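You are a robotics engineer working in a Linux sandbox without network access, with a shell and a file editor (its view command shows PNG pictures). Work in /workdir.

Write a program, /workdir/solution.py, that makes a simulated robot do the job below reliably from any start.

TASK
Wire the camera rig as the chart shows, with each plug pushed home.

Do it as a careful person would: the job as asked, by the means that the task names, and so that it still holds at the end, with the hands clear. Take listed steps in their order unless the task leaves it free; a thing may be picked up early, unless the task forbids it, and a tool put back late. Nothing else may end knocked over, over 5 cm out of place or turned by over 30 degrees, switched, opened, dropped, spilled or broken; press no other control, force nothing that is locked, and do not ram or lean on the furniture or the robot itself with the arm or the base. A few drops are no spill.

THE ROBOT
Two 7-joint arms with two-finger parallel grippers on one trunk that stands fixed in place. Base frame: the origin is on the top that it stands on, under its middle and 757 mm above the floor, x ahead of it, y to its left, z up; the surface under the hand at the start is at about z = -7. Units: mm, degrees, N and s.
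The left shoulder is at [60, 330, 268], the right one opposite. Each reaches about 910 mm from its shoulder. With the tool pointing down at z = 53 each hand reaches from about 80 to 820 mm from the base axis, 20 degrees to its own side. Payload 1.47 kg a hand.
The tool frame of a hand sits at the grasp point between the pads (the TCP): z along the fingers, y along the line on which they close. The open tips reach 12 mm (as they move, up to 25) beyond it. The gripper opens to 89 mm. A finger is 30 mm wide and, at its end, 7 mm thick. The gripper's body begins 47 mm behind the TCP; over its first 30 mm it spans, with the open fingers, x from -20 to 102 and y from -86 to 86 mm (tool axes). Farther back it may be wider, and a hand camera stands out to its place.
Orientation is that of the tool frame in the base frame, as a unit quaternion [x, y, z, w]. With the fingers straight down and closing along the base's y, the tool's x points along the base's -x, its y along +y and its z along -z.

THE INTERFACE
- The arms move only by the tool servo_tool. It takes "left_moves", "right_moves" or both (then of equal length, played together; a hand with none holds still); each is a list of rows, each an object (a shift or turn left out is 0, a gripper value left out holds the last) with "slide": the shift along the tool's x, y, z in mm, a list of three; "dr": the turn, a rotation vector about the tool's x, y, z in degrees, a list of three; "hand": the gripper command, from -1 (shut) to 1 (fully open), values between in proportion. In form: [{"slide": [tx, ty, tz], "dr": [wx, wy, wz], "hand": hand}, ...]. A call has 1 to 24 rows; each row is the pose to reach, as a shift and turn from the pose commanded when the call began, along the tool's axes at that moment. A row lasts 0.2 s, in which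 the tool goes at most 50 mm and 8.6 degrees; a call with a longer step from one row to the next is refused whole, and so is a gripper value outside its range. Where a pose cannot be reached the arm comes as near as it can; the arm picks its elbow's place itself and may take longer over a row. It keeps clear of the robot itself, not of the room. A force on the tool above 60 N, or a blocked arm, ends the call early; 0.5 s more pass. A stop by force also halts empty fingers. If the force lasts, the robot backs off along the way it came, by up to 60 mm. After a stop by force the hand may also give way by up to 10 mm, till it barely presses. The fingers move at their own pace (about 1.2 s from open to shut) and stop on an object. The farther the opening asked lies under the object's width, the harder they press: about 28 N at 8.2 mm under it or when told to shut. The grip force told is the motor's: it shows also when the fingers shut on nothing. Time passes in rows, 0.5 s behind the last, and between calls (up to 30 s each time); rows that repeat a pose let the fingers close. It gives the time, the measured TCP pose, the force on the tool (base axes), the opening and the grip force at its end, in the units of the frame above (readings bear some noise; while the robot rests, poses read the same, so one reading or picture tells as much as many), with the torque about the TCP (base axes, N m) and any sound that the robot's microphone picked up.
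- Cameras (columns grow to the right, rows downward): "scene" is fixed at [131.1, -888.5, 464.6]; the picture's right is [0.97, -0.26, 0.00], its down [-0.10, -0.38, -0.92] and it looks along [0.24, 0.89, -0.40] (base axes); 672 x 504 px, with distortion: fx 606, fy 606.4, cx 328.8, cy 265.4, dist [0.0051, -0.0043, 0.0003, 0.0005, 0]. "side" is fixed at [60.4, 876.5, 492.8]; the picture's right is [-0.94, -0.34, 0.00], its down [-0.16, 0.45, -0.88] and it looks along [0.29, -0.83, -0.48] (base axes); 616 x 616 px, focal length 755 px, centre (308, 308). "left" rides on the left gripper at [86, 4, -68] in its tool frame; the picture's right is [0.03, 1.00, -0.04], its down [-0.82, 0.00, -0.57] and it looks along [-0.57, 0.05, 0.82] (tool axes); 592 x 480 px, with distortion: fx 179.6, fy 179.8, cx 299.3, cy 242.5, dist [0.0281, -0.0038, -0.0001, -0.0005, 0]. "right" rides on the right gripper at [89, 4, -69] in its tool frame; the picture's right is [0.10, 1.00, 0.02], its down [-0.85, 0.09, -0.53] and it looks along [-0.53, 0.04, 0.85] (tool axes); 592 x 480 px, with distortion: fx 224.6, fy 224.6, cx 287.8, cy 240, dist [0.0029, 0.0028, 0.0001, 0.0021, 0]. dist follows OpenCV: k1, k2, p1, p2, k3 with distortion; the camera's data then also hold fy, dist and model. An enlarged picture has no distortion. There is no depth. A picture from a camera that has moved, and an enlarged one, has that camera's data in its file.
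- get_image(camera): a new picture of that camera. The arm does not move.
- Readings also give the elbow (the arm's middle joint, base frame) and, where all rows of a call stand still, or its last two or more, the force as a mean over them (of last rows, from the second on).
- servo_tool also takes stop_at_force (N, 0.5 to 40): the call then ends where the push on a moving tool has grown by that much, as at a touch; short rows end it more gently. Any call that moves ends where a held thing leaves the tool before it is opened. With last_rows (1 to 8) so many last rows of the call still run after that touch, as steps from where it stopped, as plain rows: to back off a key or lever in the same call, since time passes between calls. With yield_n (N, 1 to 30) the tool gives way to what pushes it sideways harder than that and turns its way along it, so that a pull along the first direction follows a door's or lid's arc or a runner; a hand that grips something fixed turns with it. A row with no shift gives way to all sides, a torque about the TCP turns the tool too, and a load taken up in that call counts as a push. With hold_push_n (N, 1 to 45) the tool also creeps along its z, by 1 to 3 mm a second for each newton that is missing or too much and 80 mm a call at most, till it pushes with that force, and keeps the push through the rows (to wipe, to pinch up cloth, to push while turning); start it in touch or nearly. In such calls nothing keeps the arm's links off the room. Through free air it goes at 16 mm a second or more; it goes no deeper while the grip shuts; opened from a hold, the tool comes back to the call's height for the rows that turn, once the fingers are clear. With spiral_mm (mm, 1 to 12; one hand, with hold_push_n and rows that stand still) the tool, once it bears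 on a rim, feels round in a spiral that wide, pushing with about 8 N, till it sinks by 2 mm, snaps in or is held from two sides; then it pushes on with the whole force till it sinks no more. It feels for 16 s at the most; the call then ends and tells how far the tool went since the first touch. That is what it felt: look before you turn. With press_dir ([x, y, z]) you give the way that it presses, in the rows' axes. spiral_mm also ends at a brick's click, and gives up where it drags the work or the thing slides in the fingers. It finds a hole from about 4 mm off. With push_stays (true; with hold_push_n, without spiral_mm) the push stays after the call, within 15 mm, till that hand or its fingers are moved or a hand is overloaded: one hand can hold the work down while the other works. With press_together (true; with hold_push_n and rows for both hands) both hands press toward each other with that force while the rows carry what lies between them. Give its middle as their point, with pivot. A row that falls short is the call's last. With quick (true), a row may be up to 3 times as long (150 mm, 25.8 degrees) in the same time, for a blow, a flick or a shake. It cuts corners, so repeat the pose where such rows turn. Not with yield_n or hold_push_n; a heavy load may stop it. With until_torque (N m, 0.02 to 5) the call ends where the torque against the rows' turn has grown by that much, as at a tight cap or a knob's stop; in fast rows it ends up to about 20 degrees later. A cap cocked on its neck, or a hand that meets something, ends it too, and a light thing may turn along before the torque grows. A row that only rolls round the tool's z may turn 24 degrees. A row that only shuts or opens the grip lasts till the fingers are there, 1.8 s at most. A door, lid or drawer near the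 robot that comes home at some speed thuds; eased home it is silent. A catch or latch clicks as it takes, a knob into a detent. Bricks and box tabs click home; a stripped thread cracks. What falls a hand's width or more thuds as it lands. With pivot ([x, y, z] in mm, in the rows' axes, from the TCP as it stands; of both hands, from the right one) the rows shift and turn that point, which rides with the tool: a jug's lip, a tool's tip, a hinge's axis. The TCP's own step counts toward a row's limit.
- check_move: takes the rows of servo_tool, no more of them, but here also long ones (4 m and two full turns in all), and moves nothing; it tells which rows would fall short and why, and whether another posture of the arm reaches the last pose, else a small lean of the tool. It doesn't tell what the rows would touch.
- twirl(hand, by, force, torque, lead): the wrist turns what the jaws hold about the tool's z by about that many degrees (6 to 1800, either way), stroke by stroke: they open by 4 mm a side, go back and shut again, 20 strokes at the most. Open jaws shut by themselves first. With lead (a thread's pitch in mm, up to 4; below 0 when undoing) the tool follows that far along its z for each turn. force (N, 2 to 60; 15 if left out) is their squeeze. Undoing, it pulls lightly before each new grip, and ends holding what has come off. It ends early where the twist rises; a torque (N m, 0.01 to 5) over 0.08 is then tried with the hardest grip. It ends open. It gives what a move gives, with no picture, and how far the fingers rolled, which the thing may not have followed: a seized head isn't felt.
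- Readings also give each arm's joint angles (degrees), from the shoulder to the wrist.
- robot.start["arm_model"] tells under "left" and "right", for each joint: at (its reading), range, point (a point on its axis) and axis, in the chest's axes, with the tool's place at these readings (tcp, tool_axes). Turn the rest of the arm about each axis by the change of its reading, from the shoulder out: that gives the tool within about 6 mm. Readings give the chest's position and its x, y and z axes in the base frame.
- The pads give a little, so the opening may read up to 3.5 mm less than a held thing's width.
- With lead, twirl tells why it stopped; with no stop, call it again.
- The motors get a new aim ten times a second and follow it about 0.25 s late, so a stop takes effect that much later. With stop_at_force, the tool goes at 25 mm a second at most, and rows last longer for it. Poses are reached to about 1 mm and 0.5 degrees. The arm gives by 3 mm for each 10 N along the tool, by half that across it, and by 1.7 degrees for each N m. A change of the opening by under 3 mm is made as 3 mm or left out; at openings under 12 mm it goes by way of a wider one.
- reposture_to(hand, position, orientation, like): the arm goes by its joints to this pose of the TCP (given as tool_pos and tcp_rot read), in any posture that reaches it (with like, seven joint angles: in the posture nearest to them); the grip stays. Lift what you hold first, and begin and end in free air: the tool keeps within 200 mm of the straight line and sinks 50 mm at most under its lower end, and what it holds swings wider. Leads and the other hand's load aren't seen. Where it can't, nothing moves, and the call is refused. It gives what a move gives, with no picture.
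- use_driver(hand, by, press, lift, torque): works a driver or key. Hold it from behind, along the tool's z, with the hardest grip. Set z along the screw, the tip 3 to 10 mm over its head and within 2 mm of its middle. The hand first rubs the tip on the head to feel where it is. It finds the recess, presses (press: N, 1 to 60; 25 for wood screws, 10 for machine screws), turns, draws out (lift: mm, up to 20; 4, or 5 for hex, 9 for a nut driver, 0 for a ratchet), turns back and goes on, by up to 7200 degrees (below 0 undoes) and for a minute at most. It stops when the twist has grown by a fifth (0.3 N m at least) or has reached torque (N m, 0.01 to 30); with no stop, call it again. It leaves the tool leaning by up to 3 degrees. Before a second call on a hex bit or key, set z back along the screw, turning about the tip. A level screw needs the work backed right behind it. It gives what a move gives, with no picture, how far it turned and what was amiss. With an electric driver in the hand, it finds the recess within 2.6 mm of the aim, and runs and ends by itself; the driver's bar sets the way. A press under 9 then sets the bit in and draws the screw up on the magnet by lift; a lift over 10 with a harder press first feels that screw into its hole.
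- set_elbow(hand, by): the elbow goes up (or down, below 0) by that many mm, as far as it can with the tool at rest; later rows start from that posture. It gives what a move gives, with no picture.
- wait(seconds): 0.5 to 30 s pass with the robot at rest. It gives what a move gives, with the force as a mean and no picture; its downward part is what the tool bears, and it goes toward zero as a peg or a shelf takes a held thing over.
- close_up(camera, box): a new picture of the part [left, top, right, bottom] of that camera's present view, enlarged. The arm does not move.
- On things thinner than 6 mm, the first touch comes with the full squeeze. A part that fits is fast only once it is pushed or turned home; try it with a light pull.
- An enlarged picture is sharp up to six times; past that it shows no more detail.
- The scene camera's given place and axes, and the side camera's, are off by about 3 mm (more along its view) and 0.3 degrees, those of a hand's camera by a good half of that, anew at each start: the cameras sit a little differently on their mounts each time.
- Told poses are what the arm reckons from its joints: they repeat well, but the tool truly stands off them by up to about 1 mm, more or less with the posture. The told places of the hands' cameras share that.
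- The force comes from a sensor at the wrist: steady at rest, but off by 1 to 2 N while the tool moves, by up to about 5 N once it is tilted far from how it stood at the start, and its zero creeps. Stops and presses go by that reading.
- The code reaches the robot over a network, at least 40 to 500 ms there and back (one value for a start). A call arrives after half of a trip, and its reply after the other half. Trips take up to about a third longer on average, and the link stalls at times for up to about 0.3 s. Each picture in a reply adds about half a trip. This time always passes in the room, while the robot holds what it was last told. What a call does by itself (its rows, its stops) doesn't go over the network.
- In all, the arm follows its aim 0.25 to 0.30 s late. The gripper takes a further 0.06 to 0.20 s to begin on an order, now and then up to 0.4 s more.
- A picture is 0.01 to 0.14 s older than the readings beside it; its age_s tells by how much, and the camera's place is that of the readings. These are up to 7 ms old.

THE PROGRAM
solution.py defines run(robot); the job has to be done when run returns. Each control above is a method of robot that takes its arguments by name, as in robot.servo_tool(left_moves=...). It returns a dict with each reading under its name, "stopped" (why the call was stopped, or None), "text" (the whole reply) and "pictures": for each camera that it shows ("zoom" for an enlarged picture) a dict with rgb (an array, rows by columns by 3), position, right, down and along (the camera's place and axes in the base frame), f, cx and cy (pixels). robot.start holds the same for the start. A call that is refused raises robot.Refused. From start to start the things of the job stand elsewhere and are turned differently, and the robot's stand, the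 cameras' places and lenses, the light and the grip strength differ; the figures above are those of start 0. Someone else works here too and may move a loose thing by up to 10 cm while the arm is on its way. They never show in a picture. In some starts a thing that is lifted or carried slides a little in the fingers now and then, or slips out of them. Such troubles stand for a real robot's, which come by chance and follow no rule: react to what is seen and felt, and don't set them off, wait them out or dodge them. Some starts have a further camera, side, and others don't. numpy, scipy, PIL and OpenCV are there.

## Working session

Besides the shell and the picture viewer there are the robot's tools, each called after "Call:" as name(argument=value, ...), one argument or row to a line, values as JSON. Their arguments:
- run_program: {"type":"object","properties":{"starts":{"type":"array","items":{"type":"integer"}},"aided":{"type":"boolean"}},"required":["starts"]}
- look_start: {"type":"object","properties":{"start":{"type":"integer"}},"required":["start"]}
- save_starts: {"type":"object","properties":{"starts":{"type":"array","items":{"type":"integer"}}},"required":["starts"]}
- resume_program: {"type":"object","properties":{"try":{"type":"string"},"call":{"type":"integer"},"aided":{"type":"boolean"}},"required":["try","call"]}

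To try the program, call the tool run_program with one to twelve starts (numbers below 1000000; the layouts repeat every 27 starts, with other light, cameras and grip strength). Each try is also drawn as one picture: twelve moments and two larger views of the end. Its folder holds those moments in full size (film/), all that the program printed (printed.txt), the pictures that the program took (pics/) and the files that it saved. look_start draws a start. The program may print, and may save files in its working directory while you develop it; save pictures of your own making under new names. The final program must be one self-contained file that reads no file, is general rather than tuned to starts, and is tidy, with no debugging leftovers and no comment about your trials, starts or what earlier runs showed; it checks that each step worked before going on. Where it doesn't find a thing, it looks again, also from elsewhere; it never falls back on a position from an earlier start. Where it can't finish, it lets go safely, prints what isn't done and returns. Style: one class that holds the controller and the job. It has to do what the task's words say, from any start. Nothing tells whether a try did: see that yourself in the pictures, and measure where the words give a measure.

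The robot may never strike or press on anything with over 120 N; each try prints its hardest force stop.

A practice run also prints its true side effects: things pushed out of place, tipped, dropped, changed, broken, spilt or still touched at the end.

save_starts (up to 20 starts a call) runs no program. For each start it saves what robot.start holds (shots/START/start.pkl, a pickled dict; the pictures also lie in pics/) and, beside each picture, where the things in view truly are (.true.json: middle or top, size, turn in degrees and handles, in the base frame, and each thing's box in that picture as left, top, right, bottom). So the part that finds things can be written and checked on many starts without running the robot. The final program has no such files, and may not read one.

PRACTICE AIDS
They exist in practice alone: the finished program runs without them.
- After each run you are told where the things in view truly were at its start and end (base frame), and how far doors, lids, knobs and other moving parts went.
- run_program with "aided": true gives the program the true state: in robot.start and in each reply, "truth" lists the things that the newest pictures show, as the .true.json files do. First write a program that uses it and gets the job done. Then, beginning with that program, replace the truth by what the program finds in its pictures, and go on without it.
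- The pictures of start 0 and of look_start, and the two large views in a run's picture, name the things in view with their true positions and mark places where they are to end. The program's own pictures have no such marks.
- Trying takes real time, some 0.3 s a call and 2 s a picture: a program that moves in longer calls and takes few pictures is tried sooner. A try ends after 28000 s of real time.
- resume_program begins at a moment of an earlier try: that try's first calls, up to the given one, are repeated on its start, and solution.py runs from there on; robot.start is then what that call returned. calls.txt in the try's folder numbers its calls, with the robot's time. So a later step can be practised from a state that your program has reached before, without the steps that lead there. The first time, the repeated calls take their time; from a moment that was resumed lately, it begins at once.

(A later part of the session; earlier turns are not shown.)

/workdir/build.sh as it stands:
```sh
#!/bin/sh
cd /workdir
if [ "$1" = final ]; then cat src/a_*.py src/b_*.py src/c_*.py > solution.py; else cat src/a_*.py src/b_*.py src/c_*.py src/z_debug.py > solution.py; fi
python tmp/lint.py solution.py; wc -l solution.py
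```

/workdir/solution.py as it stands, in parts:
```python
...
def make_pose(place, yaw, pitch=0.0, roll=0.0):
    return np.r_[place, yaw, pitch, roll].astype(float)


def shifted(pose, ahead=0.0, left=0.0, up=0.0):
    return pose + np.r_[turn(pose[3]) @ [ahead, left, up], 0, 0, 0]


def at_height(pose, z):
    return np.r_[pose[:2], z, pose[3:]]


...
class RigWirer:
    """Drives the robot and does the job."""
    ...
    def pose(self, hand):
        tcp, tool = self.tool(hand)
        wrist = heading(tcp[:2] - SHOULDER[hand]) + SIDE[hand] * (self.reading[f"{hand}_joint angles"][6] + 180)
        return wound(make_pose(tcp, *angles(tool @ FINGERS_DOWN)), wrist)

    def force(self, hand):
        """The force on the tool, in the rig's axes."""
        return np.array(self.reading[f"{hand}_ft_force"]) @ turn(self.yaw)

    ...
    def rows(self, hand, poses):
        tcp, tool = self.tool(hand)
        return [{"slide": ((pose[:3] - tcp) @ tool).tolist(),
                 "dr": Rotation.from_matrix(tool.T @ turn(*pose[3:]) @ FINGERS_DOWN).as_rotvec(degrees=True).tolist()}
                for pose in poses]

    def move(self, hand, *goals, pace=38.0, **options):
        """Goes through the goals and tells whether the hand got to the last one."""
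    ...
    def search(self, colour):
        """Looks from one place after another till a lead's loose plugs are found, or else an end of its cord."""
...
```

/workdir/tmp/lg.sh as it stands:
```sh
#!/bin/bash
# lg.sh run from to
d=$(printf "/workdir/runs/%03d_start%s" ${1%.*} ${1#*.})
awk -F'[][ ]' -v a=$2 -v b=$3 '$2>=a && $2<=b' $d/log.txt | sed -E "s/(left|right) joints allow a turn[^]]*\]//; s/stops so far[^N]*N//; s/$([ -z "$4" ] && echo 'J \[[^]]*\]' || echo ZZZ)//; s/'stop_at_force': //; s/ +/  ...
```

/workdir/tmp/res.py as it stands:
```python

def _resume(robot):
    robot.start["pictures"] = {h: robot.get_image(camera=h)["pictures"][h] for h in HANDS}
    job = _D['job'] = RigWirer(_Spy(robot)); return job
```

View /workdir/runs/019_start42/film.png

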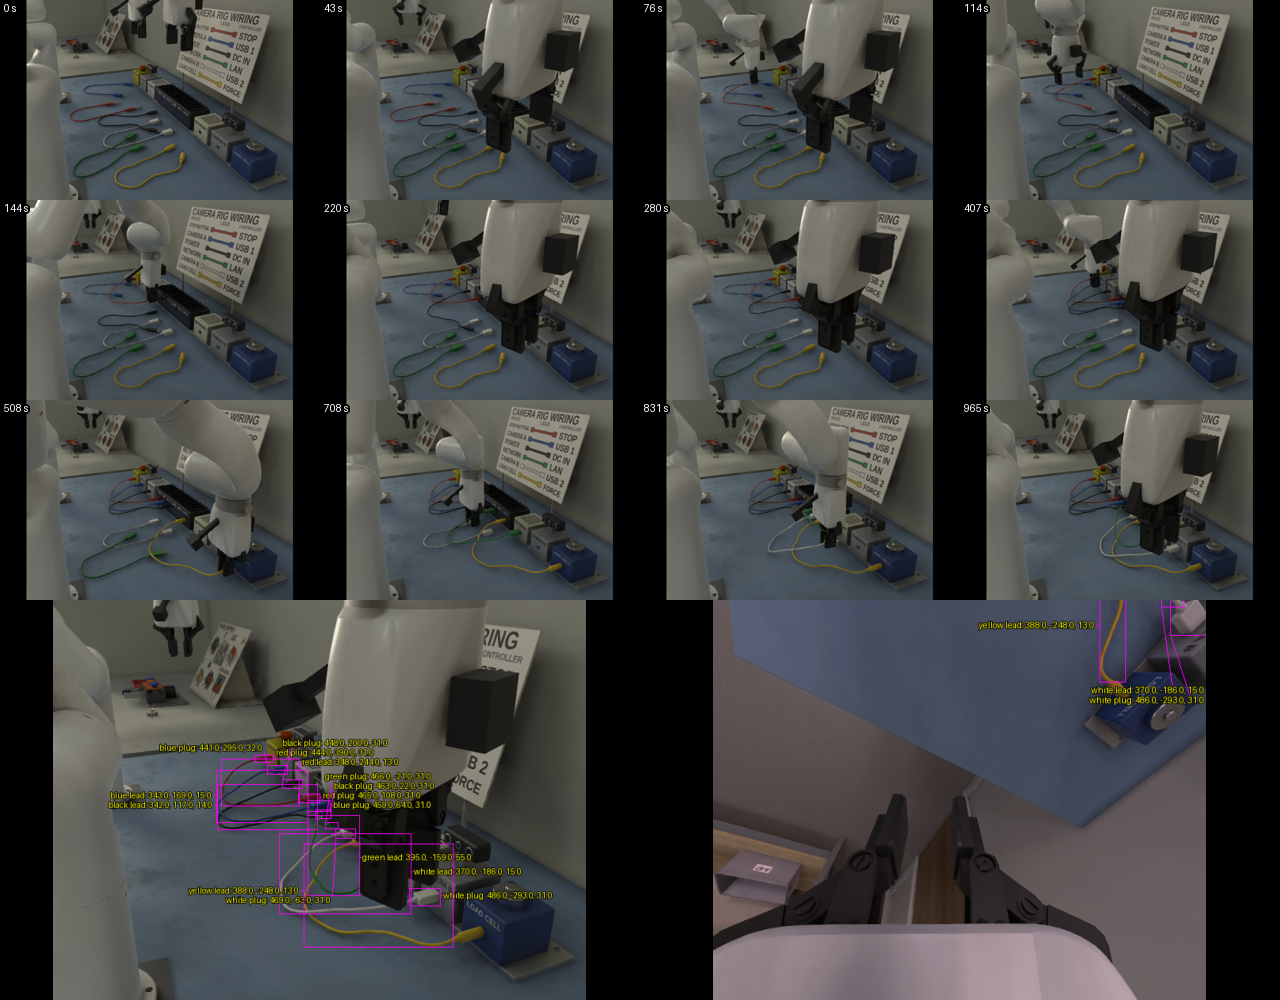

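```bash
cd /workdir && grep -n "stopped" runs/019_start42/log.txt | grep -v "changed by as much\|went since" | cut -c1-230; tmp/lg.sh 19.42 393 456 j| grep -v "free_place\|landing\|fit " | cut -c1-170
```

```text
461:[391 748]    . r 7  [394.5, -106.6, 179.1] F [4.6, 8.3, -10.1] w 25.8 0.2 J [50, -2, -17, 126, 1, 66, -153] stopped in row 5 (right hand): the force on the tool passed its limit at 74 N (the readings are from after the
465:[395 752]    . r 13  [361.4, -162.5, 151.4] F [6.6, 12.3, -4.9] w 23.1 0.0 J [46, -21, -18, 151, -7, 47, -151] stopped in row 3 (right hand): the force on the tool passed its limit at 74 N (the readings are from after the
[393 748] < search [{colour=white pose=[ 423.8 -118.3 4.1 14.8 0. 0. ] score=1.06}]
[393 748] > plug_in [{colour=white pose=[ 423.8 -118.3 4.1 14.8 0. 0. ] score=1.06} {name=CAMERA B colour=white place=[ 504.1 -292.6 31.2] filled=False}]
[394 750] . r 2 [362.3 -132.6 152.1] F [3.5 5.4 -0.5] w 23.1 0.0 J [49 -16 -16 146 -6 48 -154]
[395 752] . r 13 [361.4 -162.5 151.4] F [6.6 12.3 -4.9] w 23.1 0.0 J [46 -21 -18 151 -7 47 -151] stopped in row 3 the force on the tool passed its limit at 74 N (the read
[396 757] . l 20 [359.8 -72.9 154.6] F [-8.8 44.3 10.9] w 22.8 0.2 J [26 10 28 120 -4 49 -108] left hand out of reach approached as far as the arm can: row 19 (row 19: th
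[397 761] . l 18 [287.6 568.5 319.5] F [-0.5 0.1 0.1] w 28.6 0.0 J [-8 -36 -27 130 -18 82 -149]
[398 762] . r 2 [368.4 -132.5 149.4] F [1.2 0.3 -0.3] w 24.5 0.1 J [49 -14 -16 145 -6 49 -154]
[401 768] . r 1 [368.3 -132.6 148.5] F [1.5 0.1 -0.2] w 15.0 1.0 J [49 -14 -16 145 -6 49 -154]
[402 769] . r 4 [368.8 -131.1 46.0] F [0.6 1.0 0.1] w 14.3 0.1 J [50 2 -17 150 2 28 -160]
[403 772] . r 10 {4.0} [368.0 -130.9 23.5] F [0.5 0.6 0.1] w 15.0 0.1 J [50 6 -16 151 4 23 -162] stopped in row 10 FORCE
[404 774] . r 1 [367.9 -130.9 23.5] F [0.6 0.7 -0.3] w 3.7 28.4 J [50 6 -16 151 4 23 -162]
[404 774] < grip True
[404 774] < fetch {hand=right grip=[ 369.2 -132.2 22.9 11.8 0. 0. ] part=cord direct=False roll=0.00 back_out=55.00 behind=56.30 drag=False cost=8.72 slide=0.00}
[405 776] . r 6 {6.0} [315.2 -145.2 27.6] F [0.8 0.8 -0.2] w 3.7 27.9 J [51 -3 -15 161 -2 22 -154]
[405 776] > lay_down [right [ 365.7 -207.3 23.9 1.3 0. 0. ] [ 315.2 -145.2 27.6 11.9 0.4 0.1]]
[406 784] . r 11 {10.0} [365.1 -206.8 35.8] F [0.6 0.7 0.0] w 3.1 27.8 J [43 -2 -22 158 -2 25 -158]
[406 784] < carry True
[407 785] . r 4 {10.0} [365.7 -207.0 25.9] F [0.8 0.7 0.7] w 3.7 27.7 J [43 0 -21 158 0 22 -159]
[408 787] . r 1 [365.9 -206.8 26.1] F [1.6 1.2 0.0] w 38.4 0.0 J [43 0 -21 158 0 22 -159]
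[409 791] . r 14 {np.float64(6.0)} [367.4 -206.8 97.9] F [3.7 2.4 -2.3] w 38.1 0.1 J [41 -15 -20 156 -8 38 -154] stopped in row 10 FORCE
[410 792] . r 4 {10.0} [395.4 -205.4 97.8] F [0.4 0.7 -0.4] w 38.4 0.1 J [41 -9 -21 150 -5 39 -157]
[411 795] . r 7 {np.float64(6.0)} [395.1 -205.4 147.5] F [0.6 0.8 -0.6] w 38.4 0.0 J [40 -16 -20 146 -7 49 -155]
[412 796] . l 2 [279.8 589.7 280.0] F [-0.8 0.5 0.5] w 28.6 0.1 J [-8 -33 -33 133 -18 76 -152]
[413 798] . r 7 [372.1 -149.2 378.6] F [0.5 0.8 -0.4] w 38.4 0.1 J [45 -16 -14 106 0 96 -153]
[416 802] . r 13 [280.5 -590.1 278.8] F [0.6 0.7 -0.3] w 38.4 0.0 J [10 -42 -45 132 -29 81 -142]
[417 806] . l 13 [350.2 152.1 378.1] F [-0.5 0.4 0.5] w 28.6 0.2 J [24 -19 3 111 6 96 -149]
[419 806] < search [{colour=white pose=[ 422.5 -211.1 4.1 -19. 0. 0. ] score=0.88}]
[419 806] > plug_in [{colour=white pose=[ 422.5 -211.1 4.1 -19. 0. 0. ] score=0.88} {name=CAMERA B colour=white place=[ 504.1 -292.6 31.2] filled=False}]
[420 811] . l 12 [279.0 588.8 282.0] F [-0.6 0.1 0.1] w 28.6 0.2 J [-8 -33 -33 133 -18 77 -152]
[421 814] . r 12 [413.4 -206.3 149.1] F [0.4 0.8 -0.5] w 38.4 0.0 J [46 -13 -26 143 -8 49 -136]
[423 815] . r 3 [387.3 -283.3 149.4] F [0.2 1.0 -0.5] w 38.4 0.1 J [38 -24 -30 151 -15 51 -141]
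[424 815] < close_look {colour=white pose=[ 421.3 -210.7 4.1 -15. 0. 0. ]}
[426 818] . r 1 [387.6 -283.0 149.4] F [0.6 0.8 -0.4] w 27.5 0.0 J [38 -24 -30 151 -15 51 -141]
[427 820] . r 7 [422.1 -211.1 45.2] F [0.7 0.8 -0.2] w 27.5 0.4 J [46 5 -28 147 5 28 -150]
[428 822] . r 9 {4.0} [422.2 -210.9 24.2] F [0.7 0.7 -0.2] w 27.5 0.2 J [45 9 -26 148 9 25 -154]
[429 823] . r 2 {10.0} [412.3 -208.7 24.5] F [0.6 0.7 -0.2] w 27.5 0.0 J [46 8 -26 149 8 24 -152]
[430 825] . r 1 [412.4 -208.7 24.5] F [0.9 0.8 -0.1] w 18.4 28.2 J [46 8 -26 149 8 24 -152]
[430 825] < grip True
[430 825] < fetch {hand=right grip=[ 412.6 -208.3 23.9 -15. 0. 0. ] part=body direct=True roll=0.00 back_out=0 behind=0 drag=False cost=13.40 slide=-10.00 middle=[ 9. 0. 
[431 831] . r 10 {10.0} [415.0 -282.7 76.2] F [1.5 4.9 -2.7] w 18.4 28.3 J [40 -6 -33 151 -5 35 -170] stopped in row 8 FORCE
[432 832] . r 4 {10.0} [415.0 -285.7 77.6] F [2.4 9.0 -4.7] w 18.4 27.7 J [40 -6 -33 151 -6 34 -171] stopped in row 2 FORCE
[433 834] . r 4 {10.0} [415.0 -287.3 76.2] F [2.7 9.6 -5.3] w 18.4 27.5 J [40 -6 -34 151 -6 34 -173] stopped in row 3 FORCE
[433 834] < carry False
[433 834] < insert False
[433 834] > lay_down [right [ 416.2 -264.8 23.9 8.2 0. 0. ] [ 412.4 -208.7 24.5 -14.9 0.1 0. ]]
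[434 839] . r 6 {10.0} [416.1 -267.7 37.3] F [0.5 0.8 -0.2] w 18.4 27.8 J [102 -36 -98 147 -57 44 -137]
[434 839] < carry True
[435 840] . r 4 {10.0} [415.7 -267.4 25.4] F [0.5 1.1 -0.1] w 18.4 27.9 J [105 -36 -102 147 -59 42 -136]
[436 841] . r 1 [415.7 -267.4 25.3] F [0.4 0.9 -0.1] w 38.4 0.1 J [105 -36 -102 147 -59 42 -136]
[437 847] . r 14 {np.float64(6.0)} [415.5 -267.6 147.9] F [0.6 0.6 -0.3] w 38.4 0.2 J [84 -42 -69 143 -44 63 -143]
[438 849] . r 7 [372.7 -149.0 378.1] F [0.3 0.3 -0.2] w 38.4 0.1 J [96 -28 -51 106 -15 99 -136]
[440 849] < search [{colour=white pose=[ 426.7 -269. 4.1 -28. 0. 0. ] score=1.15}]
[440 849] > plug_in [{colour=white pose=[ 426.7 -269. 4.1 -28. 0. 0. ] score=1.15} {name=CAMERA B colour=white place=[ 504.1 -292.6 31.2] filled=False}]
[441 852] . r 7 [311.7 -197.9 147.6] F [0.9 0.8 0.1] w 38.4 0.1 J [70 -41 -42 158 -31 59 -87]
[444 854] . r 1 [311.6 -198.0 147.5] F [0.9 0.7 0.0] w 17.3 0.1 J [70 -41 -42 158 -31 59 -87]
[445 855] . r 5 [311.6 -197.6 45.4] F [1.0 0.5 -0.1] w 17.3 0.1 J [77 -20 -56 165 -33 31 -93]
[446 858] . r 10 {4.0} [311.1 -197.0 23.5] F [0.6 0.8 0.3] w 17.3 0.0 J [82 -12 -62 166 -28 23 -97] stopped in row 10 FORCE
[447 859] . r 1 [311.1 -197.0 23.4] F [0.7 0.9 -0.2] w 3.1 27.7 J [82 -12 -62 166 -28 23 -97]
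[447 859] < grip True
[447 859] < fetch {hand=right grip=[ 311.1 -197.6 22.9 -36. 0. 0. ] part=cord direct=False roll=0.00 back_out=127.30 behind=136.30 drag=True cost=11.05 slide=0.00}
[448 867] . r 18 {6.0} [239.7 -32.5 33.2] F [1.1 0.8 0.1] w 3.1 27.8 J [101 2 -42 154 3 24 -67]
[449 868] . r 1 [239.3 -33.0 32.8] F [0.9 0.7 0.0] w 20.1 0.1 J [101 2 -42 154 3 24 -67]
[450 874] . r 12 {np.float64(6.0)} [240.3 -33.7 148.6] F [0.6 0.8 -0.1] w 20.1 0.1 J [97 -22 -38 148 -17 51 -51]
[451 876] . r 9 [373.2 -149.1 377.2] F [0.1 1.2 -0.1] w 20.1 0.1 J [109 -37 -56 105 -23 103 -128]
[452 877] . r 2 [373.6 -149.1 377.2] F [0.6 1.1 0.0] w 20.1 0.0 J [109 -37 -56 105 -23 103 -128]
[453 880] . r 0 [373.6 -148.9 377.0] F [0.5 0.9 0.0] w 20.1 0.1 J [24 -15 3 106 4 97 -158]
[454 880] . r 1 [373.1 -150.1 378.2] F [0.5 1.2 0.1] w 20.1 0.0 J [24 -15 3 106 4 97 -157]
[456 880] < search [{colour=white pose=[ 319.7 -147.2 4.1 -53.5 0. 0. ] score=1.31}]
[456 880] > plug_in [{colour=white pose=[ 319.7 -147.2 4.1 -53.5 0. 0. ] score=1.31} {name=CAMERA B colour=white place=[ 504.1 -292.6 31.2] filled=False}]
```

```bash
cd /workdir && tmp/lg.sh 19.51 340 380 j| grep -v "free_place\|fit " | cut -c1-210 | head -24; grep -m3 "out of reach" runs/019_start51/log.txt | cut -c1-400; grep -E "^ *(345|346|347)\b" runs/019_start51/calls.txt | cut -c1-600
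```

```text
[340 796] . l 11 [280.1 590.0 280.1] F [-0.2 0.1 0.8] w 28.5 0.0 J [23 -52 -51 131 -38 89 -133]
[341 800] . r 13 [276.7 -142.0 371.7] F [0.3 -0.7 0.2] w 28.5 0.0 J [30 -32 4 121 9 96 -132]
[343 800] < search [{colour=yellow pose=[ 195.9 -252.9 -2.7 -37.5 0. 0. ] score=1.33} {colour=yellow pose=[ 192.3 -281.6 -2.7 -24.1 0. 0. ] score=1.13}]
[343 800] > plug_in [{colour=yellow pose=[ 195.9 -252.9 -2.7 -37.5 0. 0. ] score=1.33} {name=FORCE colour=yellow place=[420.2 -69.2 24.4] filled=False}]
[344 806] . r 13 [280.9 -588.6 280.4] F [0.1 -0.3 0.2] w 28.5 0.1 J [3 -38 -41 133 -25 79 -146]
[345 812] . l 21 [79.1 -145.8 140.8] F [-0.1 0.1 0.8] w 28.5 0.1 J [74 8 15 123 -3 50 -120] left hand out of reach approached as far as the arm can: row 21 (row 21: the arm would meet the other arm; sh
[346 813] . l 2 [79.0 -145.8 140.6] F [0.0 0.1 0.7] w 28.5 0.0 J [74 8 15 123 -3 50 -120] left hand out of reach approached as far as the arm can: row 1 (row 1: the arm would meet the other arm; shor
[347 814] . l 3 [79.0 -145.8 140.6] F [-0.3 0.2 0.8] w 28.5 0.1 J [74 8 15 123 -3 50 -120] left hand out of reach approached as far as the arm can: row 1 (row 1: the arm would meet the other arm; shor
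[348 815] . l 2 [79.0 -145.8 140.6] F [-0.2 0.1 0.8] w 28.5 0.1 J [74 8 15 123 -3 50 -120] left hand out of reach approached as far as the arm can: row 1 (row 1: the arm would meet the other arm; shor
[349 816] . l 2 [79.0 -145.8 140.7] F [-0.3 0.3 0.5] w 28.5 0.1 J [74 8 15 123 -3 50 -120] left hand out of reach approached as far as the arm can: row 1 (row 1: the arm would meet the other arm; shor
[350 817] . l 5 [79.0 -145.8 140.6] F [-0.3 -0.1 0.8] w 28.5 0.1 J [74 8 15 123 -3 50 -120] left hand out of reach approached as far as the arm can: row 1 (row 1: the arm would meet the other arm; shor
[350 817] < fetch None
[351 822] . l 21 [283.7 588.8 280.8] F [-0.6 0.3 0.8] w 28.5 0.1 J [23 -51 -51 131 -37 88 -133]
[352 826] . r 13 [277.2 -142.1 371.8] F [0.3 -0.7 0.1] w 28.5 0.1 J [29 -32 4 121 9 96 -132]
[354 826] < search [{colour=yellow pose=[ 195.9 -253.1 -2.7 -37.2 0. 0. ] score=1.32} {colour=yellow pose=[ 192.7 -281.9 -2.7 -23.8 0. 0. ] score=1.13}]
[354 826] > plug_in [{colour=yellow pose=[ 195.9 -253.1 -2.7 -37.2 0. 0. ] score=1.32} {name=FORCE colour=yellow place=[420.2 -69.2 24.4] filled=False}]
[355 832] . r 13 [280.3 -589.7 280.4] F [0.1 -0.3 0.3] w 28.5 0.1 J [4 -38 -41 132 -24 79 -146]
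[356 837] . l 21 [68.9 -144.4 142.2] F [-0.2 0.4 0.7] w 28.5 0.1 J [70 7 19 124 -3 50 -110] left hand out of reach approached as far as the arm can: row 21 (row 21: the arm would meet the other arm; sh
[357 838] . l 2 [69.4 -144.2 142.5] F [-0.3 0.4 0.8] w 28.5 0.1 J [70 7 19 124 -3 50 -111] left hand out of reach approached as far as the arm can: row 1 (row 1: the arm would meet the other arm; shor
[358 839] . l 4 [69.8 -145.0 142.2] F [-0.6 0.1 0.6] w 28.5 0.2 J [70 8 19 123 -3 50 -111] left hand out of reach approached as far as the arm can: row 1 (row 1: the arm would meet the other arm; shor
[359 840] . l 2 [69.7 -144.9 142.2] F [-0.4 -0.2 0.5] w 28.5 0.0 J [70 8 19 123 -3 50 -111] left hand out of reach approached as far as the arm can: row 1 (row 1: the arm would meet the other arm; shor
[360 841] . l 4 [69.7 -144.9 142.2] F [-0.3 0.1 0.5] w 28.5 0.1 J [70 8 19 123 -3 50 -111] left hand out of reach approached as far as the arm can: row 1 (row 1: the arm would meet the other arm; shor
[361 842] . l 3 [69.7 -144.9 142.2] F [-0.3 0.2 0.7] w 28.5 0.1 J [70 8 19 123 -3 50 -111] left hand out of reach approached as far as the arm can: row 1 (row 1: the arm would meet the other arm; shor
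[361 842] < fetch None
[27 49]    . r 3  [292.2, -276.6, 85.6] F [-0.8, 0.5, 0.3] w 88.7 0.1 J [66, -86, -66, 181, -86, 84, -96] right hand out of reach, approached as far as the arm can: row 3 (row 3: joint 4 at its end (1 is at the shoul
[345 812]    . l 21  [79.1, -145.8, 140.8] F [-0.1, 0.1, 0.8] w 28.5 0.1 J [74, 8, 15, 123, -3, 50, -120] left hand out of reach, approached as far as the arm can: row 21 (row 21: the arm would meet the other arm; sh
[346 813]    . l 2  [79.0, -145.8, 140.6] F [0.0, 0.1, 0.7] w 28.5 0.0 J [74, 8, 15, 123, -3, 50, -120] left hand out of reach, approached as far as the arm can: row 1 (row 1: the arm would meet the other arm; shor
345 811.5 s servo_tool
346 812.6 s servo_tool
347 813.6 s servo_tool
```

```bash
cd /workdir && tmp/lg.sh 19.42 353 393 | grep -v "free_place\|fit " | cut -c1-170; ls runs/019_start42/film | head -30; cat tmp/show.py | head -30
```

```text
[353 663] < search [{colour=white pose=[ 422.5 -115.1 4.1 15.1 0. 0. ] score=1.18} {colour=white pose=[405.2 -28.8 4.1 13.2 0. 0. ] score=1.12}]
[353 663] > plug_in [{colour=white pose=[ 422.5 -115.1 4.1 15.1 0. 0. ] score=1.18} {name=CAMERA B colour=white place=[ 504.1 -292.6 31.2] filled=False}]
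[354 667] . l 13 [278.5 591.6 279.9] F [-0.2 -0.1 0.6] w 28.6 0.1 
[355 671] . r 14 [413.9 -118.4 148.9] F [0.5 0.5 -0.4] w 28.6 0.0 
[356 673] . r 5 [381.4 -121.7 297.9] F [0.7 0.9 0.0] w 28.6 0.0 
[357 675] . r 0 [381.1 -121.8 297.6] F [0.4 0.6 -0.2] w 28.6 0.1 
[358 676] . r 5 [414.3 -117.1 147.9] F [0.6 0.6 -0.5] w 28.6 0.0 
[360 678] . r 3 [394.0 -39.8 148.3] F [0.8 0.5 -0.3] w 28.6 0.1 
[361 678] < close_look {colour=white pose=[ 421.4 -118. 4.1 10.7 0. 0. ]}
[361 678] < fetch None
[362 680] . r 7 [373.0 -151.2 376.8] F [0.4 0.8 -0.6] w 28.6 0.1 
[365 684] . r 13 [279.1 -589.7 281.3] F [0.6 0.8 -0.4] w 28.6 0.0 
[366 688] . l 13 [350.2 150.4 377.6] F [-0.8 0.5 -0.1] w 28.6 0.1 
[368 688] < search [{colour=white pose=[ 422.5 -114.9 4.1 15. 0. 0. ] score=1.13} {colour=white pose=[405.5 -28.3 4.1 13.9 0. 0. ] score=1.12}]
[368 688] > plug_in [{colour=white pose=[405.5 -28.3 4.1 13.9 0. 0. ] score=1.12} {name=USB 2 colour=white place=[486.5 -62.1 30.9] filled=False}]
[369 693] . l 12 [281.7 588.5 277.6] F [-0.2 0.3 0.0] w 28.6 0.0 
[370 698] . r 16 [396.8 -31.2 148.2] F [0.6 0.7 -0.3] w 28.6 0.1 
[372 699] . r 3 [377.3 46.6 148.1] F [0.7 0.8 -0.1] w 28.6 0.2 
[373 699] < close_look {colour=white pose=[405.1 -31.8 4.1 10.3 0. 0. ]}
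[373 699] landing 145 [20. -0. 0.] 9.0
[375 702] . r 1 [377.6 47.1 148.0] F [0.4 0.6 -0.2] w 28.6 0.1 
[376 704] . r 6 [415.8 -30.0 45.6] F [0.3 0.7 -0.2] w 28.6 0.1 
[377 706] . r 9 {4.0} [415.8 -28.8 23.8] F [0.4 0.6 -0.2] w 28.6 0.1 
[378 708] . r 5 {10.0} [396.7 -34.2 23.5] F [0.5 0.5 -0.3] w 28.6 0.0 
[379 709] . r 1 [395.9 -33.7 23.5] F [0.6 0.5 0.0] w 18.4 28.1 
[379 709] < grip True
[379 709] < fetch {hand=right grip=[396.2 -33.4 23.9 10.3 0. 0. ] part=body direct=True roll=0.00 back_out=0 behind=0 drag=False cost=0.47 slide=-20.00 middle=[ 9.4 0. -1
[380 714] . r 7 {10.0} [398.0 -69.0 50.8] F [0.2 0.4 -0.2] w 18.4 28.1 
[380 714] < carry True
[381 714] < look_in_hand {tip=[ 33.4 -0. -19.6] pitch=-3.71}
[382 717] . r 5 {10.0} [447.3 -64.7 51.9] F [-0.2 0.6 -0.7] w 18.4 27.9 
[383 719] . r 12 {4.0} [452.4 -65.1 50.3] F [0.2 0.9 -0.8] w 18.4 27.5 stopped in row 8 FORCE
[384 736] . r 3 {'hold_push_n': 6.0 'spiral_mm': 4} [456.2 -64.8 50.4] F [-7.9 0.1 3.8] w 18.4 28.2 went: [2.5 -0.1 0.0]
[385 737] . r 1 [456.7 -64.0 50.2] F [-12.7 -0.3 4.1] w 18.4 27.8 
[386 738] . r 1 [458.0 -64.0 50.1] F [-14.2 -0.4 4.8] w 18.4 28.1 
[387 739] . r 1 [461.3 -63.7 50.1] F [-15.8 -1.3 6.5] w 18.4 28.1 heard: snap
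[388 740] . r 1 [461.2 -63.7 50.0] F [-10.9 -0.3 4.1] w 18.4 27.7 
[388 740] < push True
[388 740] < insert True
[389 741] . r 1 [461.2 -63.7 50.0] F [0.0 0.3 -0.3] w 28.6 0.0 
[390 746] . r 11 {np.float64(6.0)} [464.4 -64.1 146.9] F [-0.7 0.6 -2.7] w 28.6 0.2 
[391 748] . r 7 [394.5 -106.6 179.1] F [4.6 8.3 -10.1] w 25.8 0.2 stopped in row 5 the force on the tool passed its limit at 74 N (the readings are from after the
[393 748] < search [{colour=white pose=[ 423.8 -118.3 4.1 14.8 0. 0. ] score=1.06}]
[393 748] > plug_in [{colour=white pose=[ 423.8 -118.3 4.1 14.8 0. 0. ] score=1.06} {name=CAMERA B colour=white place=[ 504.1 -292.6 31.2] filled=False}]
00_0s.png
01_43s.png
02_76s.png
03_114s.png
04_144s.png
05_220s.png
06_280s.png
07_407s.png
08_508s.png
09_708s.png
10_831s.png
11_965s.png
exec(open('/workdir/tmp/dev.py').read())
# usage: show.py out cols w h run:call[mode],...   modes: p plan, l labels, f fit, r raw
out,cols,w,h=sys.argv[1],*map(int,sys.argv[2:5]); ims=[]
for a in sys.argv[5:]:
    k,cs=a.split(':'); run=rundir(k); E=events(run)
    for c in cs.split(','):
        mode=c[-1]; n=int(c[:-1])
        if mode=='r':
            n=min(picmap(run),key=lambda c:abs(c-n)); f=picmap(run)[n]; im=cv2.imread(f); im=np.clip(im*min(2.2,90/im.mean()),0,255).astype(np.uint8)
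            if 'scene' not in f and 'side' not in f: im=im[::-1,::-1].copy()
        elif mode in 'fg':
            e=min((e for e in E if e['tag']=='fit'),key=lambda e:abs(e['call']-n)); n=e['call']
            im=drawfit(full(run,e['views'][-(mode=='g')]),e['kind'],e['scale'],e['fit'])[::-1,::-1].copy()
        else:
            e=min((e for e in E if e['tag']=='plan' and (e['where']=='overview')==(mode in 'pl')),key=lambda e:abs(e['call']-n)); n=e['call']
            plan,V=replan(run,e); P=[p for c in PLUGS for p in find_plugs(plan,c,e['rig'].scale)]
            im=drawplan(plan,P if mode in 'pc' else (),V if mode in 'pc' else None)
            if mode=='l':
                for p in P:
                    for q in cells(plan,trace_cord(p)): cv2.circle(im,tuple(q.astype(int).tolist()),1,(255,255,0),-1)
            for L in E:
                if L['tag']=='landing' and L['call']==e['call']:
                    _,pose,op=L['way'][:3]
                    for s in(-1,1):
                        q=cells(plan,placed(pose[[0,1,3]],np.array([[-15.5,s*op/2],[15.5,s*op/2],[15.5,s*(op/2+7)],[-15.5,s*(op/2+7)]])))
                        cv2.polylines(im,[q.astype(np.int32)],True,(0,128,255),1)
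            im=up(im)
        s=min(w/im.shape[1],h/im.shape[0]); cv2.putText(im,f'{k}:{n}',(3,int(16/s)),0,0.55/s,(0,255,255),max(1,int(1.3/s))); ims.append(im)
sheet('/workdir/tmp/'+out+'.png',ims,cols,w,h)
```

```bash
cd /workdir && python tmp/show.py a 3 420 360 19.42:373c,381r,392r,393r,399r,371r
```

```text
(no output)
```

View /workdir/tmp/a.png

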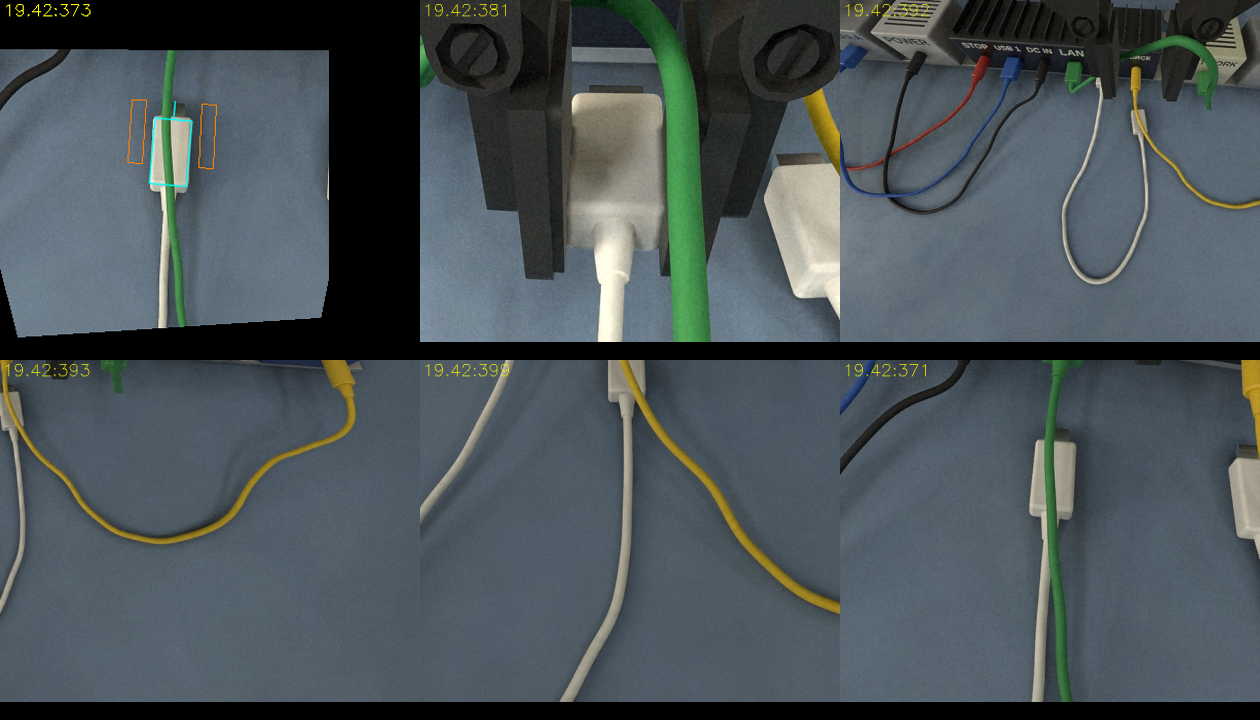

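```bash
cd /workdir && tmp/lg.sh 19.51 505 615 | grep -E "search|fetch|free_place \{cost=[0-9.]+ pose.*\}$|out of reach|lay_down|check " | awk '/free_place/{l=$0;next}{if(l)print l; l=""; print}' | cut -c1-200; grep -m2 "meet the other" runs/019_start51/log.txt | cut -c100-400; python tmp/show.py a 3 420 420 19.51:343p,531p,588p
```

```text
[512 1136] < search [{colour=yellow pose=[ 195.9 -252.9 -2.7 -37.8 0. 0. ] score=1.33} {colour=yellow pose=[ 192.3 -281.4 -2.7 -23.8 0. 0. ] score=1.13}]
[512 1136] < free_place {cost=45.00 pose=[ 93.5 -32. 17.1 -31.8 0. 0. ]}
[520 1155] < fetch {hand=left grip=[ 65.4 -150.5 16.1 -22.8 0. 0. ] part=cord direct=False roll=0.00 back_out=0 behind=166.30 drag=True cost=10.50 slide=0.00}
[520 1155] < free_place {cost=36.00 pose=[ 68.7 -48.4 17.1 -42.8 0. 0. ]}
[521 1158] . l 11 {6.0} [67.5 -96.9 21.7] F [-0.3 -0.1 0.7] w 3.7 27.0 left hand out of reach approached as far as the arm can: row 7 (row 7: the arm would meet the robot's body; s
[524 1167] . l 20 [80.7 -53.4 150.1] F [-0.4 -0.1 0.6] w 19.5 0.0 left hand out of reach approached as far as the arm can: row 2 (row 2: the arm would meet the robot's body; s
[531 1179] < search [{colour=yellow pose=[ 178.1 -219.9 -2.7 -53.4 0. 0. ] score=1.34} {colour=yellow pose=[ 85.9 -114.1 -2.7 81.8 0. 0. ] score=0.88}]
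[531 1179] < free_place {cost=0.00 pose=[ 94.9 -112. 17.1 -50.4 0. 0. ]}
[538 1194] < fetch {hand=left grip=[ 131.9 -159.2 16.1 -50.4 0. 0. ] part=cord direct=False roll=0.00 back_out=0 behind=76.30 drag=True cost=9.63 slide=0.00}
[538 1194] < free_place {cost=0.00 pose=[ 95.6 -111.4 17.1 -50.4 0. 0. ]}
[565 1255] < search [{colour=yellow pose=[ 146.4 -171.1 -2.7 -52.6 0. 0. ] score=1.34} {colour=yellow pose=[ 152.2 -256. -2.7 -39.5 0. 0. ] score=0.77}]
[577 1278] < fetch {hand=left grip=[ 141.4 -162.9 17.1 -52.4 0. 0. ] part=body direct=True roll=0.00 back_out=0 behind=0 drag=False cost=0.57 slide=0.00 middle=[ 8.3 -0. -19.8]}
[588 1318] < search [{colour=yellow pose=[ 155.6 -250.4 -2.7 -90.1 0. 0. ] score=1.29}]
[590 1330] . l 22 [170.4 -114.0 154.6] F [0.0 -0.4 0.2] w 22.0 0.1 left hand out of reach approached as far as the arm can: row 20 (row 20: joint 1 at its end (1 is at the shou
[599 1347] < fetch {hand=left grip=[ 157.8 -194.2 16.1 -93.1 0. 0. ] part=cord direct=False roll=0.00 back_out=0 behind=56.30 drag=False cost=10.74 slide=0.00}
[599 1347] < free_place {cost=62.32 pose=[ 228.6 -279.1 17.1 -17.9 0. 0. ]}
[599 1347] > lay_down [left [ 228.6 -279.1 17.1 -17.9 0. 0. ] [ 158.3 -194.5 16.7 -93.1 -0. 0. ]]
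[608 1376] < search [{colour=yellow pose=[ 270.6 -302.5 -2.7 -59.5 0. 0. ] score=1.30}]
 -120] left hand out of reach, approached as far as the arm can: row 21 (row 21: the arm would meet the other arm; sh
120] left hand out of reach, approached as far as the arm can: row 1 (row 1: the arm would meet the other arm; shor
```

View /workdir/tmp/a.png

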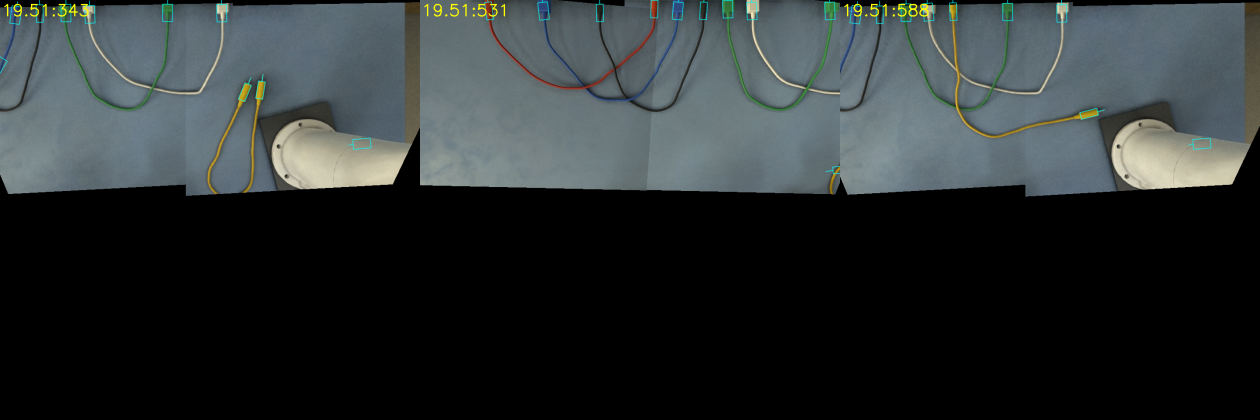

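```bash
cd /workdir && ./build.sh final && cat >> solution.py <<'E'

def run(robot):
    import re
    job = RigWirer(robot); job.origin = np.array([450, 0, -9.0]); out = open('reach.txt', 'w')
    def code(hand, *poses):
        t = robot.check_move(**{f"{hand}_moves": job.rows(hand, poses)})["text"]
        out.write(f"{hand} {poses[-1].round()} {t}\n")
        if "fall short" not in t: return '.'
        c = 'o' if 'other arm' in t else 'b' if 'body' in t else 'j' if 'at its end' in t else '?'
        return c.upper() if re.search('nother posture', t) and not re.search('[Nn]o other posture', t) else c
    for park in ([280, -590, 280], [330, -760, 280], [480, -590, 280]):
        job.move('right', make_pose(park, -60)); print(park, job.reading['right_joint angles'], job.reading['right_elbow'])
        job.move('left', make_pose([330, 100, 330], 0)); job.move('left', make_pose([250, -100, 150], -30))
        print(job.reading['left_joint angles'])
        for bearing in (10, 35, 60, 85):
            line = f'{bearing:3d} '
            for yaw in (-80, -35, 10):
                for z in (20, 145):
                    line += ''.join(code('left', make_pose([250, -100, z], yaw), make_pose([60 + r * np.cos(np.radians(bearing)), -330 + r * np.sin(np.radians(bearing)), z], yaw)) for r in (130, 145, 160, 175, 190)) + ' '
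                line += '| '
            print(line)
    job.park('left'); job.move('right', make_pose([300, -250, 150], 0)); print(job.reading['right_joint angles'])
    for bearing in (10, 35, 60, 85):
        line = f'{bearing:3d} '
        for yaw in (-80, -35, 10):
            for z in (20, 145):
                line += ''.join(code('right', make_pose([300, -250, z], yaw), make_pose([60 + r * np.cos(np.radians(bearing)), -330 + r * np.sin(np.radians(bearing)), z], yaw)) for r in (130, 145, 160, 175, 190)) + ' '
            line += '| '
        print(line)
E
```

```text
1493 solution.py
```

Call:
run_program(
  starts=[51],
  aided=true,
)

```text
start 51: the program ran to its end; ended at 185 s after 491 calls; force stops 0; side effects: none; picture: runs/020_start51/film.png
truly, at the start (base frame, mm): red lead middle [273.0, 199.0, -6.0]; red plug middle [411.0, 203.0, -2.0], turned -107.0 degrees; red plug middle [385.0, 119.0, -2.0], turned -107.0 degrees; blue lead middle [323.0, 491.0, -6.0]; blue plug middle [443.0, 423.0, -2.0], turned -122.0 degrees; blue plug middle [345.0, 368.0, -2.0], turned -155.0 degrees; black lead middle [245.0, 115.0, -5.0]; black plug middle [318.0, 176.0, -2.0], turned -111.0 degrees; black plug middle [399.0, 60.0, -2.0], turned -96.0 degrees; green lead middle [143.0, -46.0, -6.0]; green plug middle [224.0, -128.0, -2.0], turned -97.0 degrees; green plug middle [291.0, -39.0, -2.0], turned -110.0 degrees; white lead middle [256.0, -43.0, -3.0]; white plug middle [368.0, -95.0, -2.0], turned -98.0 degrees; white plug middle [380.0, -8.0, -2.0], turned -98.0 degrees; yellow lead middle [88.0, -207.0, -6.0]
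truly, at the end (base frame, mm): red lead middle [273.0, 199.0, -6.0]; red plug middle [411.0, 203.0, -2.0], turned -107.0 degrees; red plug middle [385.0, 119.0, -2.0], turned -107.0 degrees; blue lead middle [323.0, 491.0, -6.0]; blue plug middle [443.0, 423.0, -2.0], turned -122.0 degrees; blue plug middle [345.0, 368.0, -2.0], turned -155.0 degrees; black lead middle [245.0, 115.0, -5.0]; black plug middle [318.0, 176.0, -2.0], turned -111.0 degrees; black plug middle [399.0, 60.0, -2.0], turned -96.0 degrees; green lead middle [143.0, -46.0, -6.0]; green plug middle [224.0, -128.0, -2.0], turned -97.0 degrees; green plug middle [291.0, -39.0, -2.0], turned -110.0 degrees; white lead middle [256.0, -43.0, -3.0]; white plug middle [368.0, -95.0, -2.0], turned -98.0 degrees; white plug middle [380.0, -8.0, -2.0], turned -98.0 degrees; yellow lead middle [88.0, -207.0, -6.0]
[280, -590, 280] [-23.3, -29.0, -21.4, 133.5, -10.7, 74.2, -159.3] [-39.0, -307.8, 548.1]
[54.1, 5.6, 12.1, 124.1, -1.3, 50.3, -142.9]
 10 bbb.. oo... | o.... ooo.. | bbbb. oooo. | 
 35 oo... ooo.. | bbb.. oo... | oo... ooooo | 
 60 ooo.. oooo. | ooo.. ooooo | ooo.. oooo. | 
 85 ooo.. oooo. | ooo.. oooo. | ooo.. oooo. | 
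[330, -760, 280] [54.1, -48.6, -81.5, 97.6, -47.8, 91.5, -144.6] [-24.1, -533.9, 468.1]
[53.0, 5.8, 13.3, 123.6, -1.7, 51.1, -142.3]
 10 bbb.. oo... | b.... ..... | bbbb. ooo.. | 
 35 bb... o.... | bbb.. o.... | bb... oo... | 
 60 ..... ..... | bb... oo... | b.... ..... | 
 85 ..... o.... | b.... o.... | bb... oo... | 
[480, -590, 280] [69.8, -42.2, -80.2, 104.7, -40.6, 83.1, -123.0] [43.0, -526.0, 491.1]
[52.0, 6.2, 14.4, 123.4, -1.8, 50.9, -142.3]
 10 bbb.. oo... | b.... ..... | bbbb. ooo.. | 
 35 b.... o.... | bbb.. o.... | bb... oo... | 
 60 ..... ..... | bb... oo... | b.... ..... | 
 85 ..... ..... | b.... ..... | bb... oo... | 
[72.1, -55.9, -49.8, 158.5, -40.0, 73.4, -125.4]
 10 jjjB. bb... | bBBB. ..... | bbbj. bbb.. | 
 35 jjJB. b.... | jjjB. b.... | bbbB. bb... | 
 60 JBBB. ..... | jbbB. bb... | bBBB. ..... | 
 85 JBBBB ..... | jbBBB BB... | bbBBB bb... |
```

```bash
cd /workdir && ./build.sh; grep -A3 "^right" runs/020_start51/reach.txt | grep -v "^--" | sed -n '1,6p;150,156p' | cut -c1-520
```

```text
1592 solution.py
right [ 188. -307.   20.  -80.    0.    0.] right hand would fall short: row 2 (row 2: joint 4 at its end (1 is at the shoulder); short by 51.0 mm and 0.0 degrees; no clear posture reaches the last pose from here)
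right [ 203. -305.   20.  -80.    0.    0.] right hand would fall short: row 2 (row 2: joint 4 at its end (1 is at the shoulder); short by 36.0 mm and 0.0 degrees; no clear posture reaches the last pose from here; it does with the tool turned by [-5.0, 30.0, 0.0] degrees about the base axes)
right [ 218. -302.   20.  -80.    0.    0.] right hand would fall short: row 2 (row 2: joint 4 at its end (1 is at the shoulder); short by 24.0 mm and 0.0 degrees; no clear posture reaches the last pose from here; it does with the tool turned by [-3.0, 15.0, 0.0] degrees about the base axes)
right [ 232. -300.   20.  -80.    0.    0.] right hand would fall short: row 2 (row 2: the arm would meet the robot's body; short by 10.0 mm and 0.0 degrees; another posture of the arm reaches the last pose)
right [ 247. -297.   20.  -80.    0.    0.] every row is in reach
right [ 188. -307.  145.  -80.    0.    0.] right hand would fall short: row 2 (row 2: the arm would meet the robot's body; short by 25.0 mm and 0.0 degrees; no clear posture reaches the last pose from here; it does with the tool turned by [-3.0, 15.0, 0.0] degrees about the base axes)
```

```bash
cd /workdir && cat > tmp/x1.py <<'E'

def run(robot):
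    job = _resume(robot); h = 'right'; job.origin = np.array([480, 0, -2.0]); job.yaw = 5.0
    def st(tag): print(tag, job.pose(h).round(), job.force(h).round(1), job.reading['right_moment'], bool(job.reading['stopped']))
    def rise(f=6):
        job.move(h, at_height(job.pose(h), 250), pace=10.0, stop_at_force=f); st('rise'); robot.get_image(camera='right'); return not job.reading['stopped']
    def do(**k):
        p = job.pose(h); p = shifted(p, k.get('a', 0), k.get('l', 0), k.get('u', 0)); p[3] += k.get('yaw', 0); p[4] += k.get('pitch', 0)
        job.move(h, p, pace=10.0, stop_at_force=10); st(str(k))
    robot.get_image(camera='scene')
    if rise(): return
    ACT
E
mk() { ./build.sh >/dev/null; cat tmp/res.py >> solution.py; sed "s/ACT/$1/" tmp/x1.py >> solution.py; }; mk "do(u=-20); do(yaw=50); rise() or (do(u=-20), do(yaw=-100), rise())"
```

```text
(no output)
```

Call:
resume_program(
  try="019_start42",
  call=390,
)

```text
start 42: the program ran to its end; ended at 757 s after 9 calls; force stops 0; side effects: none; picture: runs/021_start42/film.png
truly, at the start (base frame, mm): red lead middle [203.0, 122.0, 1.0]; red plug middle [295.0, 180.0, 4.0], turned -96.0 degrees; red plug middle [362.0, 102.0, 4.0], turned -85.0 degrees; blue lead middle [273.0, 391.0, 1.0]; blue plug middle [414.0, 400.0, 4.0], turned -129.0 degrees; blue plug middle [338.0, 268.0, 4.0], turned -129.0 degrees; black lead middle [296.0, 23.0, 1.0]; black plug middle [421.0, 44.0, 4.0], turned -84.0 degrees; black plug middle [378.0, -88.0, 4.0], turned -127.0 degrees; green lead middle [193.0, -196.0, 1.0]; green plug middle [302.0, -176.0, 4.0], turned -72.0 degrees; green plug middle [300.0, -105.0, 5.0], turned -52.0 degrees; white lead middle [293.0, -98.0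, 1.0]; white plug middle [420.0, -118.0, 4.0], turned -79.0 degrees; white plug middle [403.0, -32.0, 4.0], turned -79.0 degrees; yellow lead middle [292.0, -286.0, 1.0]
truly, at the end (base frame, mm): red lead middle [348.0, 244.0, 13.0]; red plug middle [444.0, 390.0, 31.0], turned -85.0 degrees; red plug middle [465.0, 108.0, 31.0], turned -86.0 degrees; blue lead middle [343.0, 169.0, 15.0]; blue plug middle [441.0, 295.0, 32.0], turned -85.0 degrees; blue plug middle [459.0, 64.0, 31.0], turned -86.0 degrees; black lead middle [342.0, 117.0, 14.0]; black plug middle [448.0, 200.0, 31.0], turned -84.0 degrees; black plug middle [463.0, 22.0, 31.0], turned -86.0 degrees; green lead middle [385.0, -107.0, 66.0]; green plug middle [481.0, -198.0, 31.0], turned -86.0 degrees; green plug middle [467.0, -21.0, 32.0], turned -85.0 degrees; white lead middle [327.0, -91.0, 7.0]; white plug middle [421.0, -119.0, 4.0], turned -76.0 degrees; white plug middle [469.0, -63.0, 31.0], turned -86.0 degrees; yellow lead middle [388.0, -249.0, 14.0]
rise [463. -65. 161.   4.   0.  -0.] [-0.9  0.7 -3.8] [-0.13, 0.11, 0.04] True
{'u': -20} [465. -64. 142.   4.   1.  -0.] [ 0.4  0.5 -0.2] [-0.08, 0.08, -0.01] False
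{'yaw': 50} [465. -64. 142.  54.   1.  -0.] [ 0.1  0.7 -0.2] [-0.1, 0.02, -0.01] False
rise [466. -65. 250.  54.   1.  -0.] [ 0.6  0.6 -0.4] [-0.09, 0.08, -0.01] False
```

```bash
cd /workdir && mk() { ./build.sh >/dev/null; cat tmp/res.py >> solution.py; sed "s/ACT/$1/" tmp/x1.py >> solution.py; }; mk "do(u=-20); rise() or (do(u=-25, yaw=-50), rise() or (do(u=-25, yaw=100), rise()))"
```

```text
(no output)
```

Call:
resume_program(
  try="019_start42",
  call=390,
)

```text
start 42: the program ran to its end; ended at 759 s after 11 calls; force stops 0; side effects: none; picture: runs/022_start42/film.png
truly, at the start (base frame, mm): red lead middle [203.0, 122.0, 1.0]; red plug middle [295.0, 180.0, 4.0], turned -96.0 degrees; red plug middle [362.0, 102.0, 4.0], turned -85.0 degrees; blue lead middle [273.0, 391.0, 1.0]; blue plug middle [414.0, 400.0, 4.0], turned -129.0 degrees; blue plug middle [338.0, 268.0, 4.0], turned -129.0 degrees; black lead middle [296.0, 23.0, 1.0]; black plug middle [421.0, 44.0, 4.0], turned -84.0 degrees; black plug middle [378.0, -88.0, 4.0], turned -127.0 degrees; green lead middle [193.0, -196.0, 1.0]; green plug middle [302.0, -176.0, 4.0], turned -72.0 degrees; green plug middle [300.0, -105.0, 5.0], turned -52.0 degrees; white lead middle [293.0, -98.0, 1.0]; white plug middle [420.0, -118.0, 4.0], turned -79.0 degrees; white plug middle [403.0, -32.0, 4.0], turned -79.0 degrees; yellow lead middle [292.0, -286.0, 1.0]
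truly, at the end (base frame, mm): red lead middle [348.0, 244.0, 13.0]; red plug middle [444.0, 390.0, 31.0], turned -85.0 degrees; red plug middle [465.0, 108.0, 31.0], turned -86.0 degrees; blue lead middle [343.0, 169.0, 15.0]; blue plug middle [441.0, 295.0, 32.0], turned -85.0 degrees; blue plug middle [459.0, 64.0, 31.0], turned -86.0 degrees; black lead middle [342.0, 117.0, 14.0]; black plug middle [448.0, 200.0, 31.0], turned -84.0 degrees; black plug middle [463.0, 22.0, 31.0], turned -86.0 degrees; green lead middle [391.0, -103.0, 71.0]; green plug middle [481.0, -198.0, 31.0], turned -86.0 degrees; green plug middle [467.0, -21.0, 32.0], turned -84.0 degrees; white lead middle [327.0, -91.0, 7.0]; white plug middle [421.0, -119.0, 4.0], turned -76.0 degrees; white plug middle [469.0, -63.0, 31.0], turned -86.0 degrees; yellow lead middle [388.0, -249.0, 14.0]
rise [464. -65. 160.   4.   0.  -0.] [-1.   0.7 -4.1] [-0.13, 0.11, 0.04] True
{'u': -20} [465. -64. 142.   4.   1.  -0.] [ 0.5  0.4 -0.3] [-0.06, 0.09, 0.0] False
rise [464. -64. 162.   4.   0.  -0.] [-0.7  1.1 -3.4] [-0.1, 0.17, 0.03] True
{'u': -25, 'yaw': -50} [466. -64. 138. -46.   1.  -0.] [ 0.3  0.4 -0.3] [-0.07, 0.07, 0.0] False
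rise [465. -65. 250. -46.   1.  -0.] [ 0.6  0.6 -0.3] [-0.07, 0.07, -0.01] False
```

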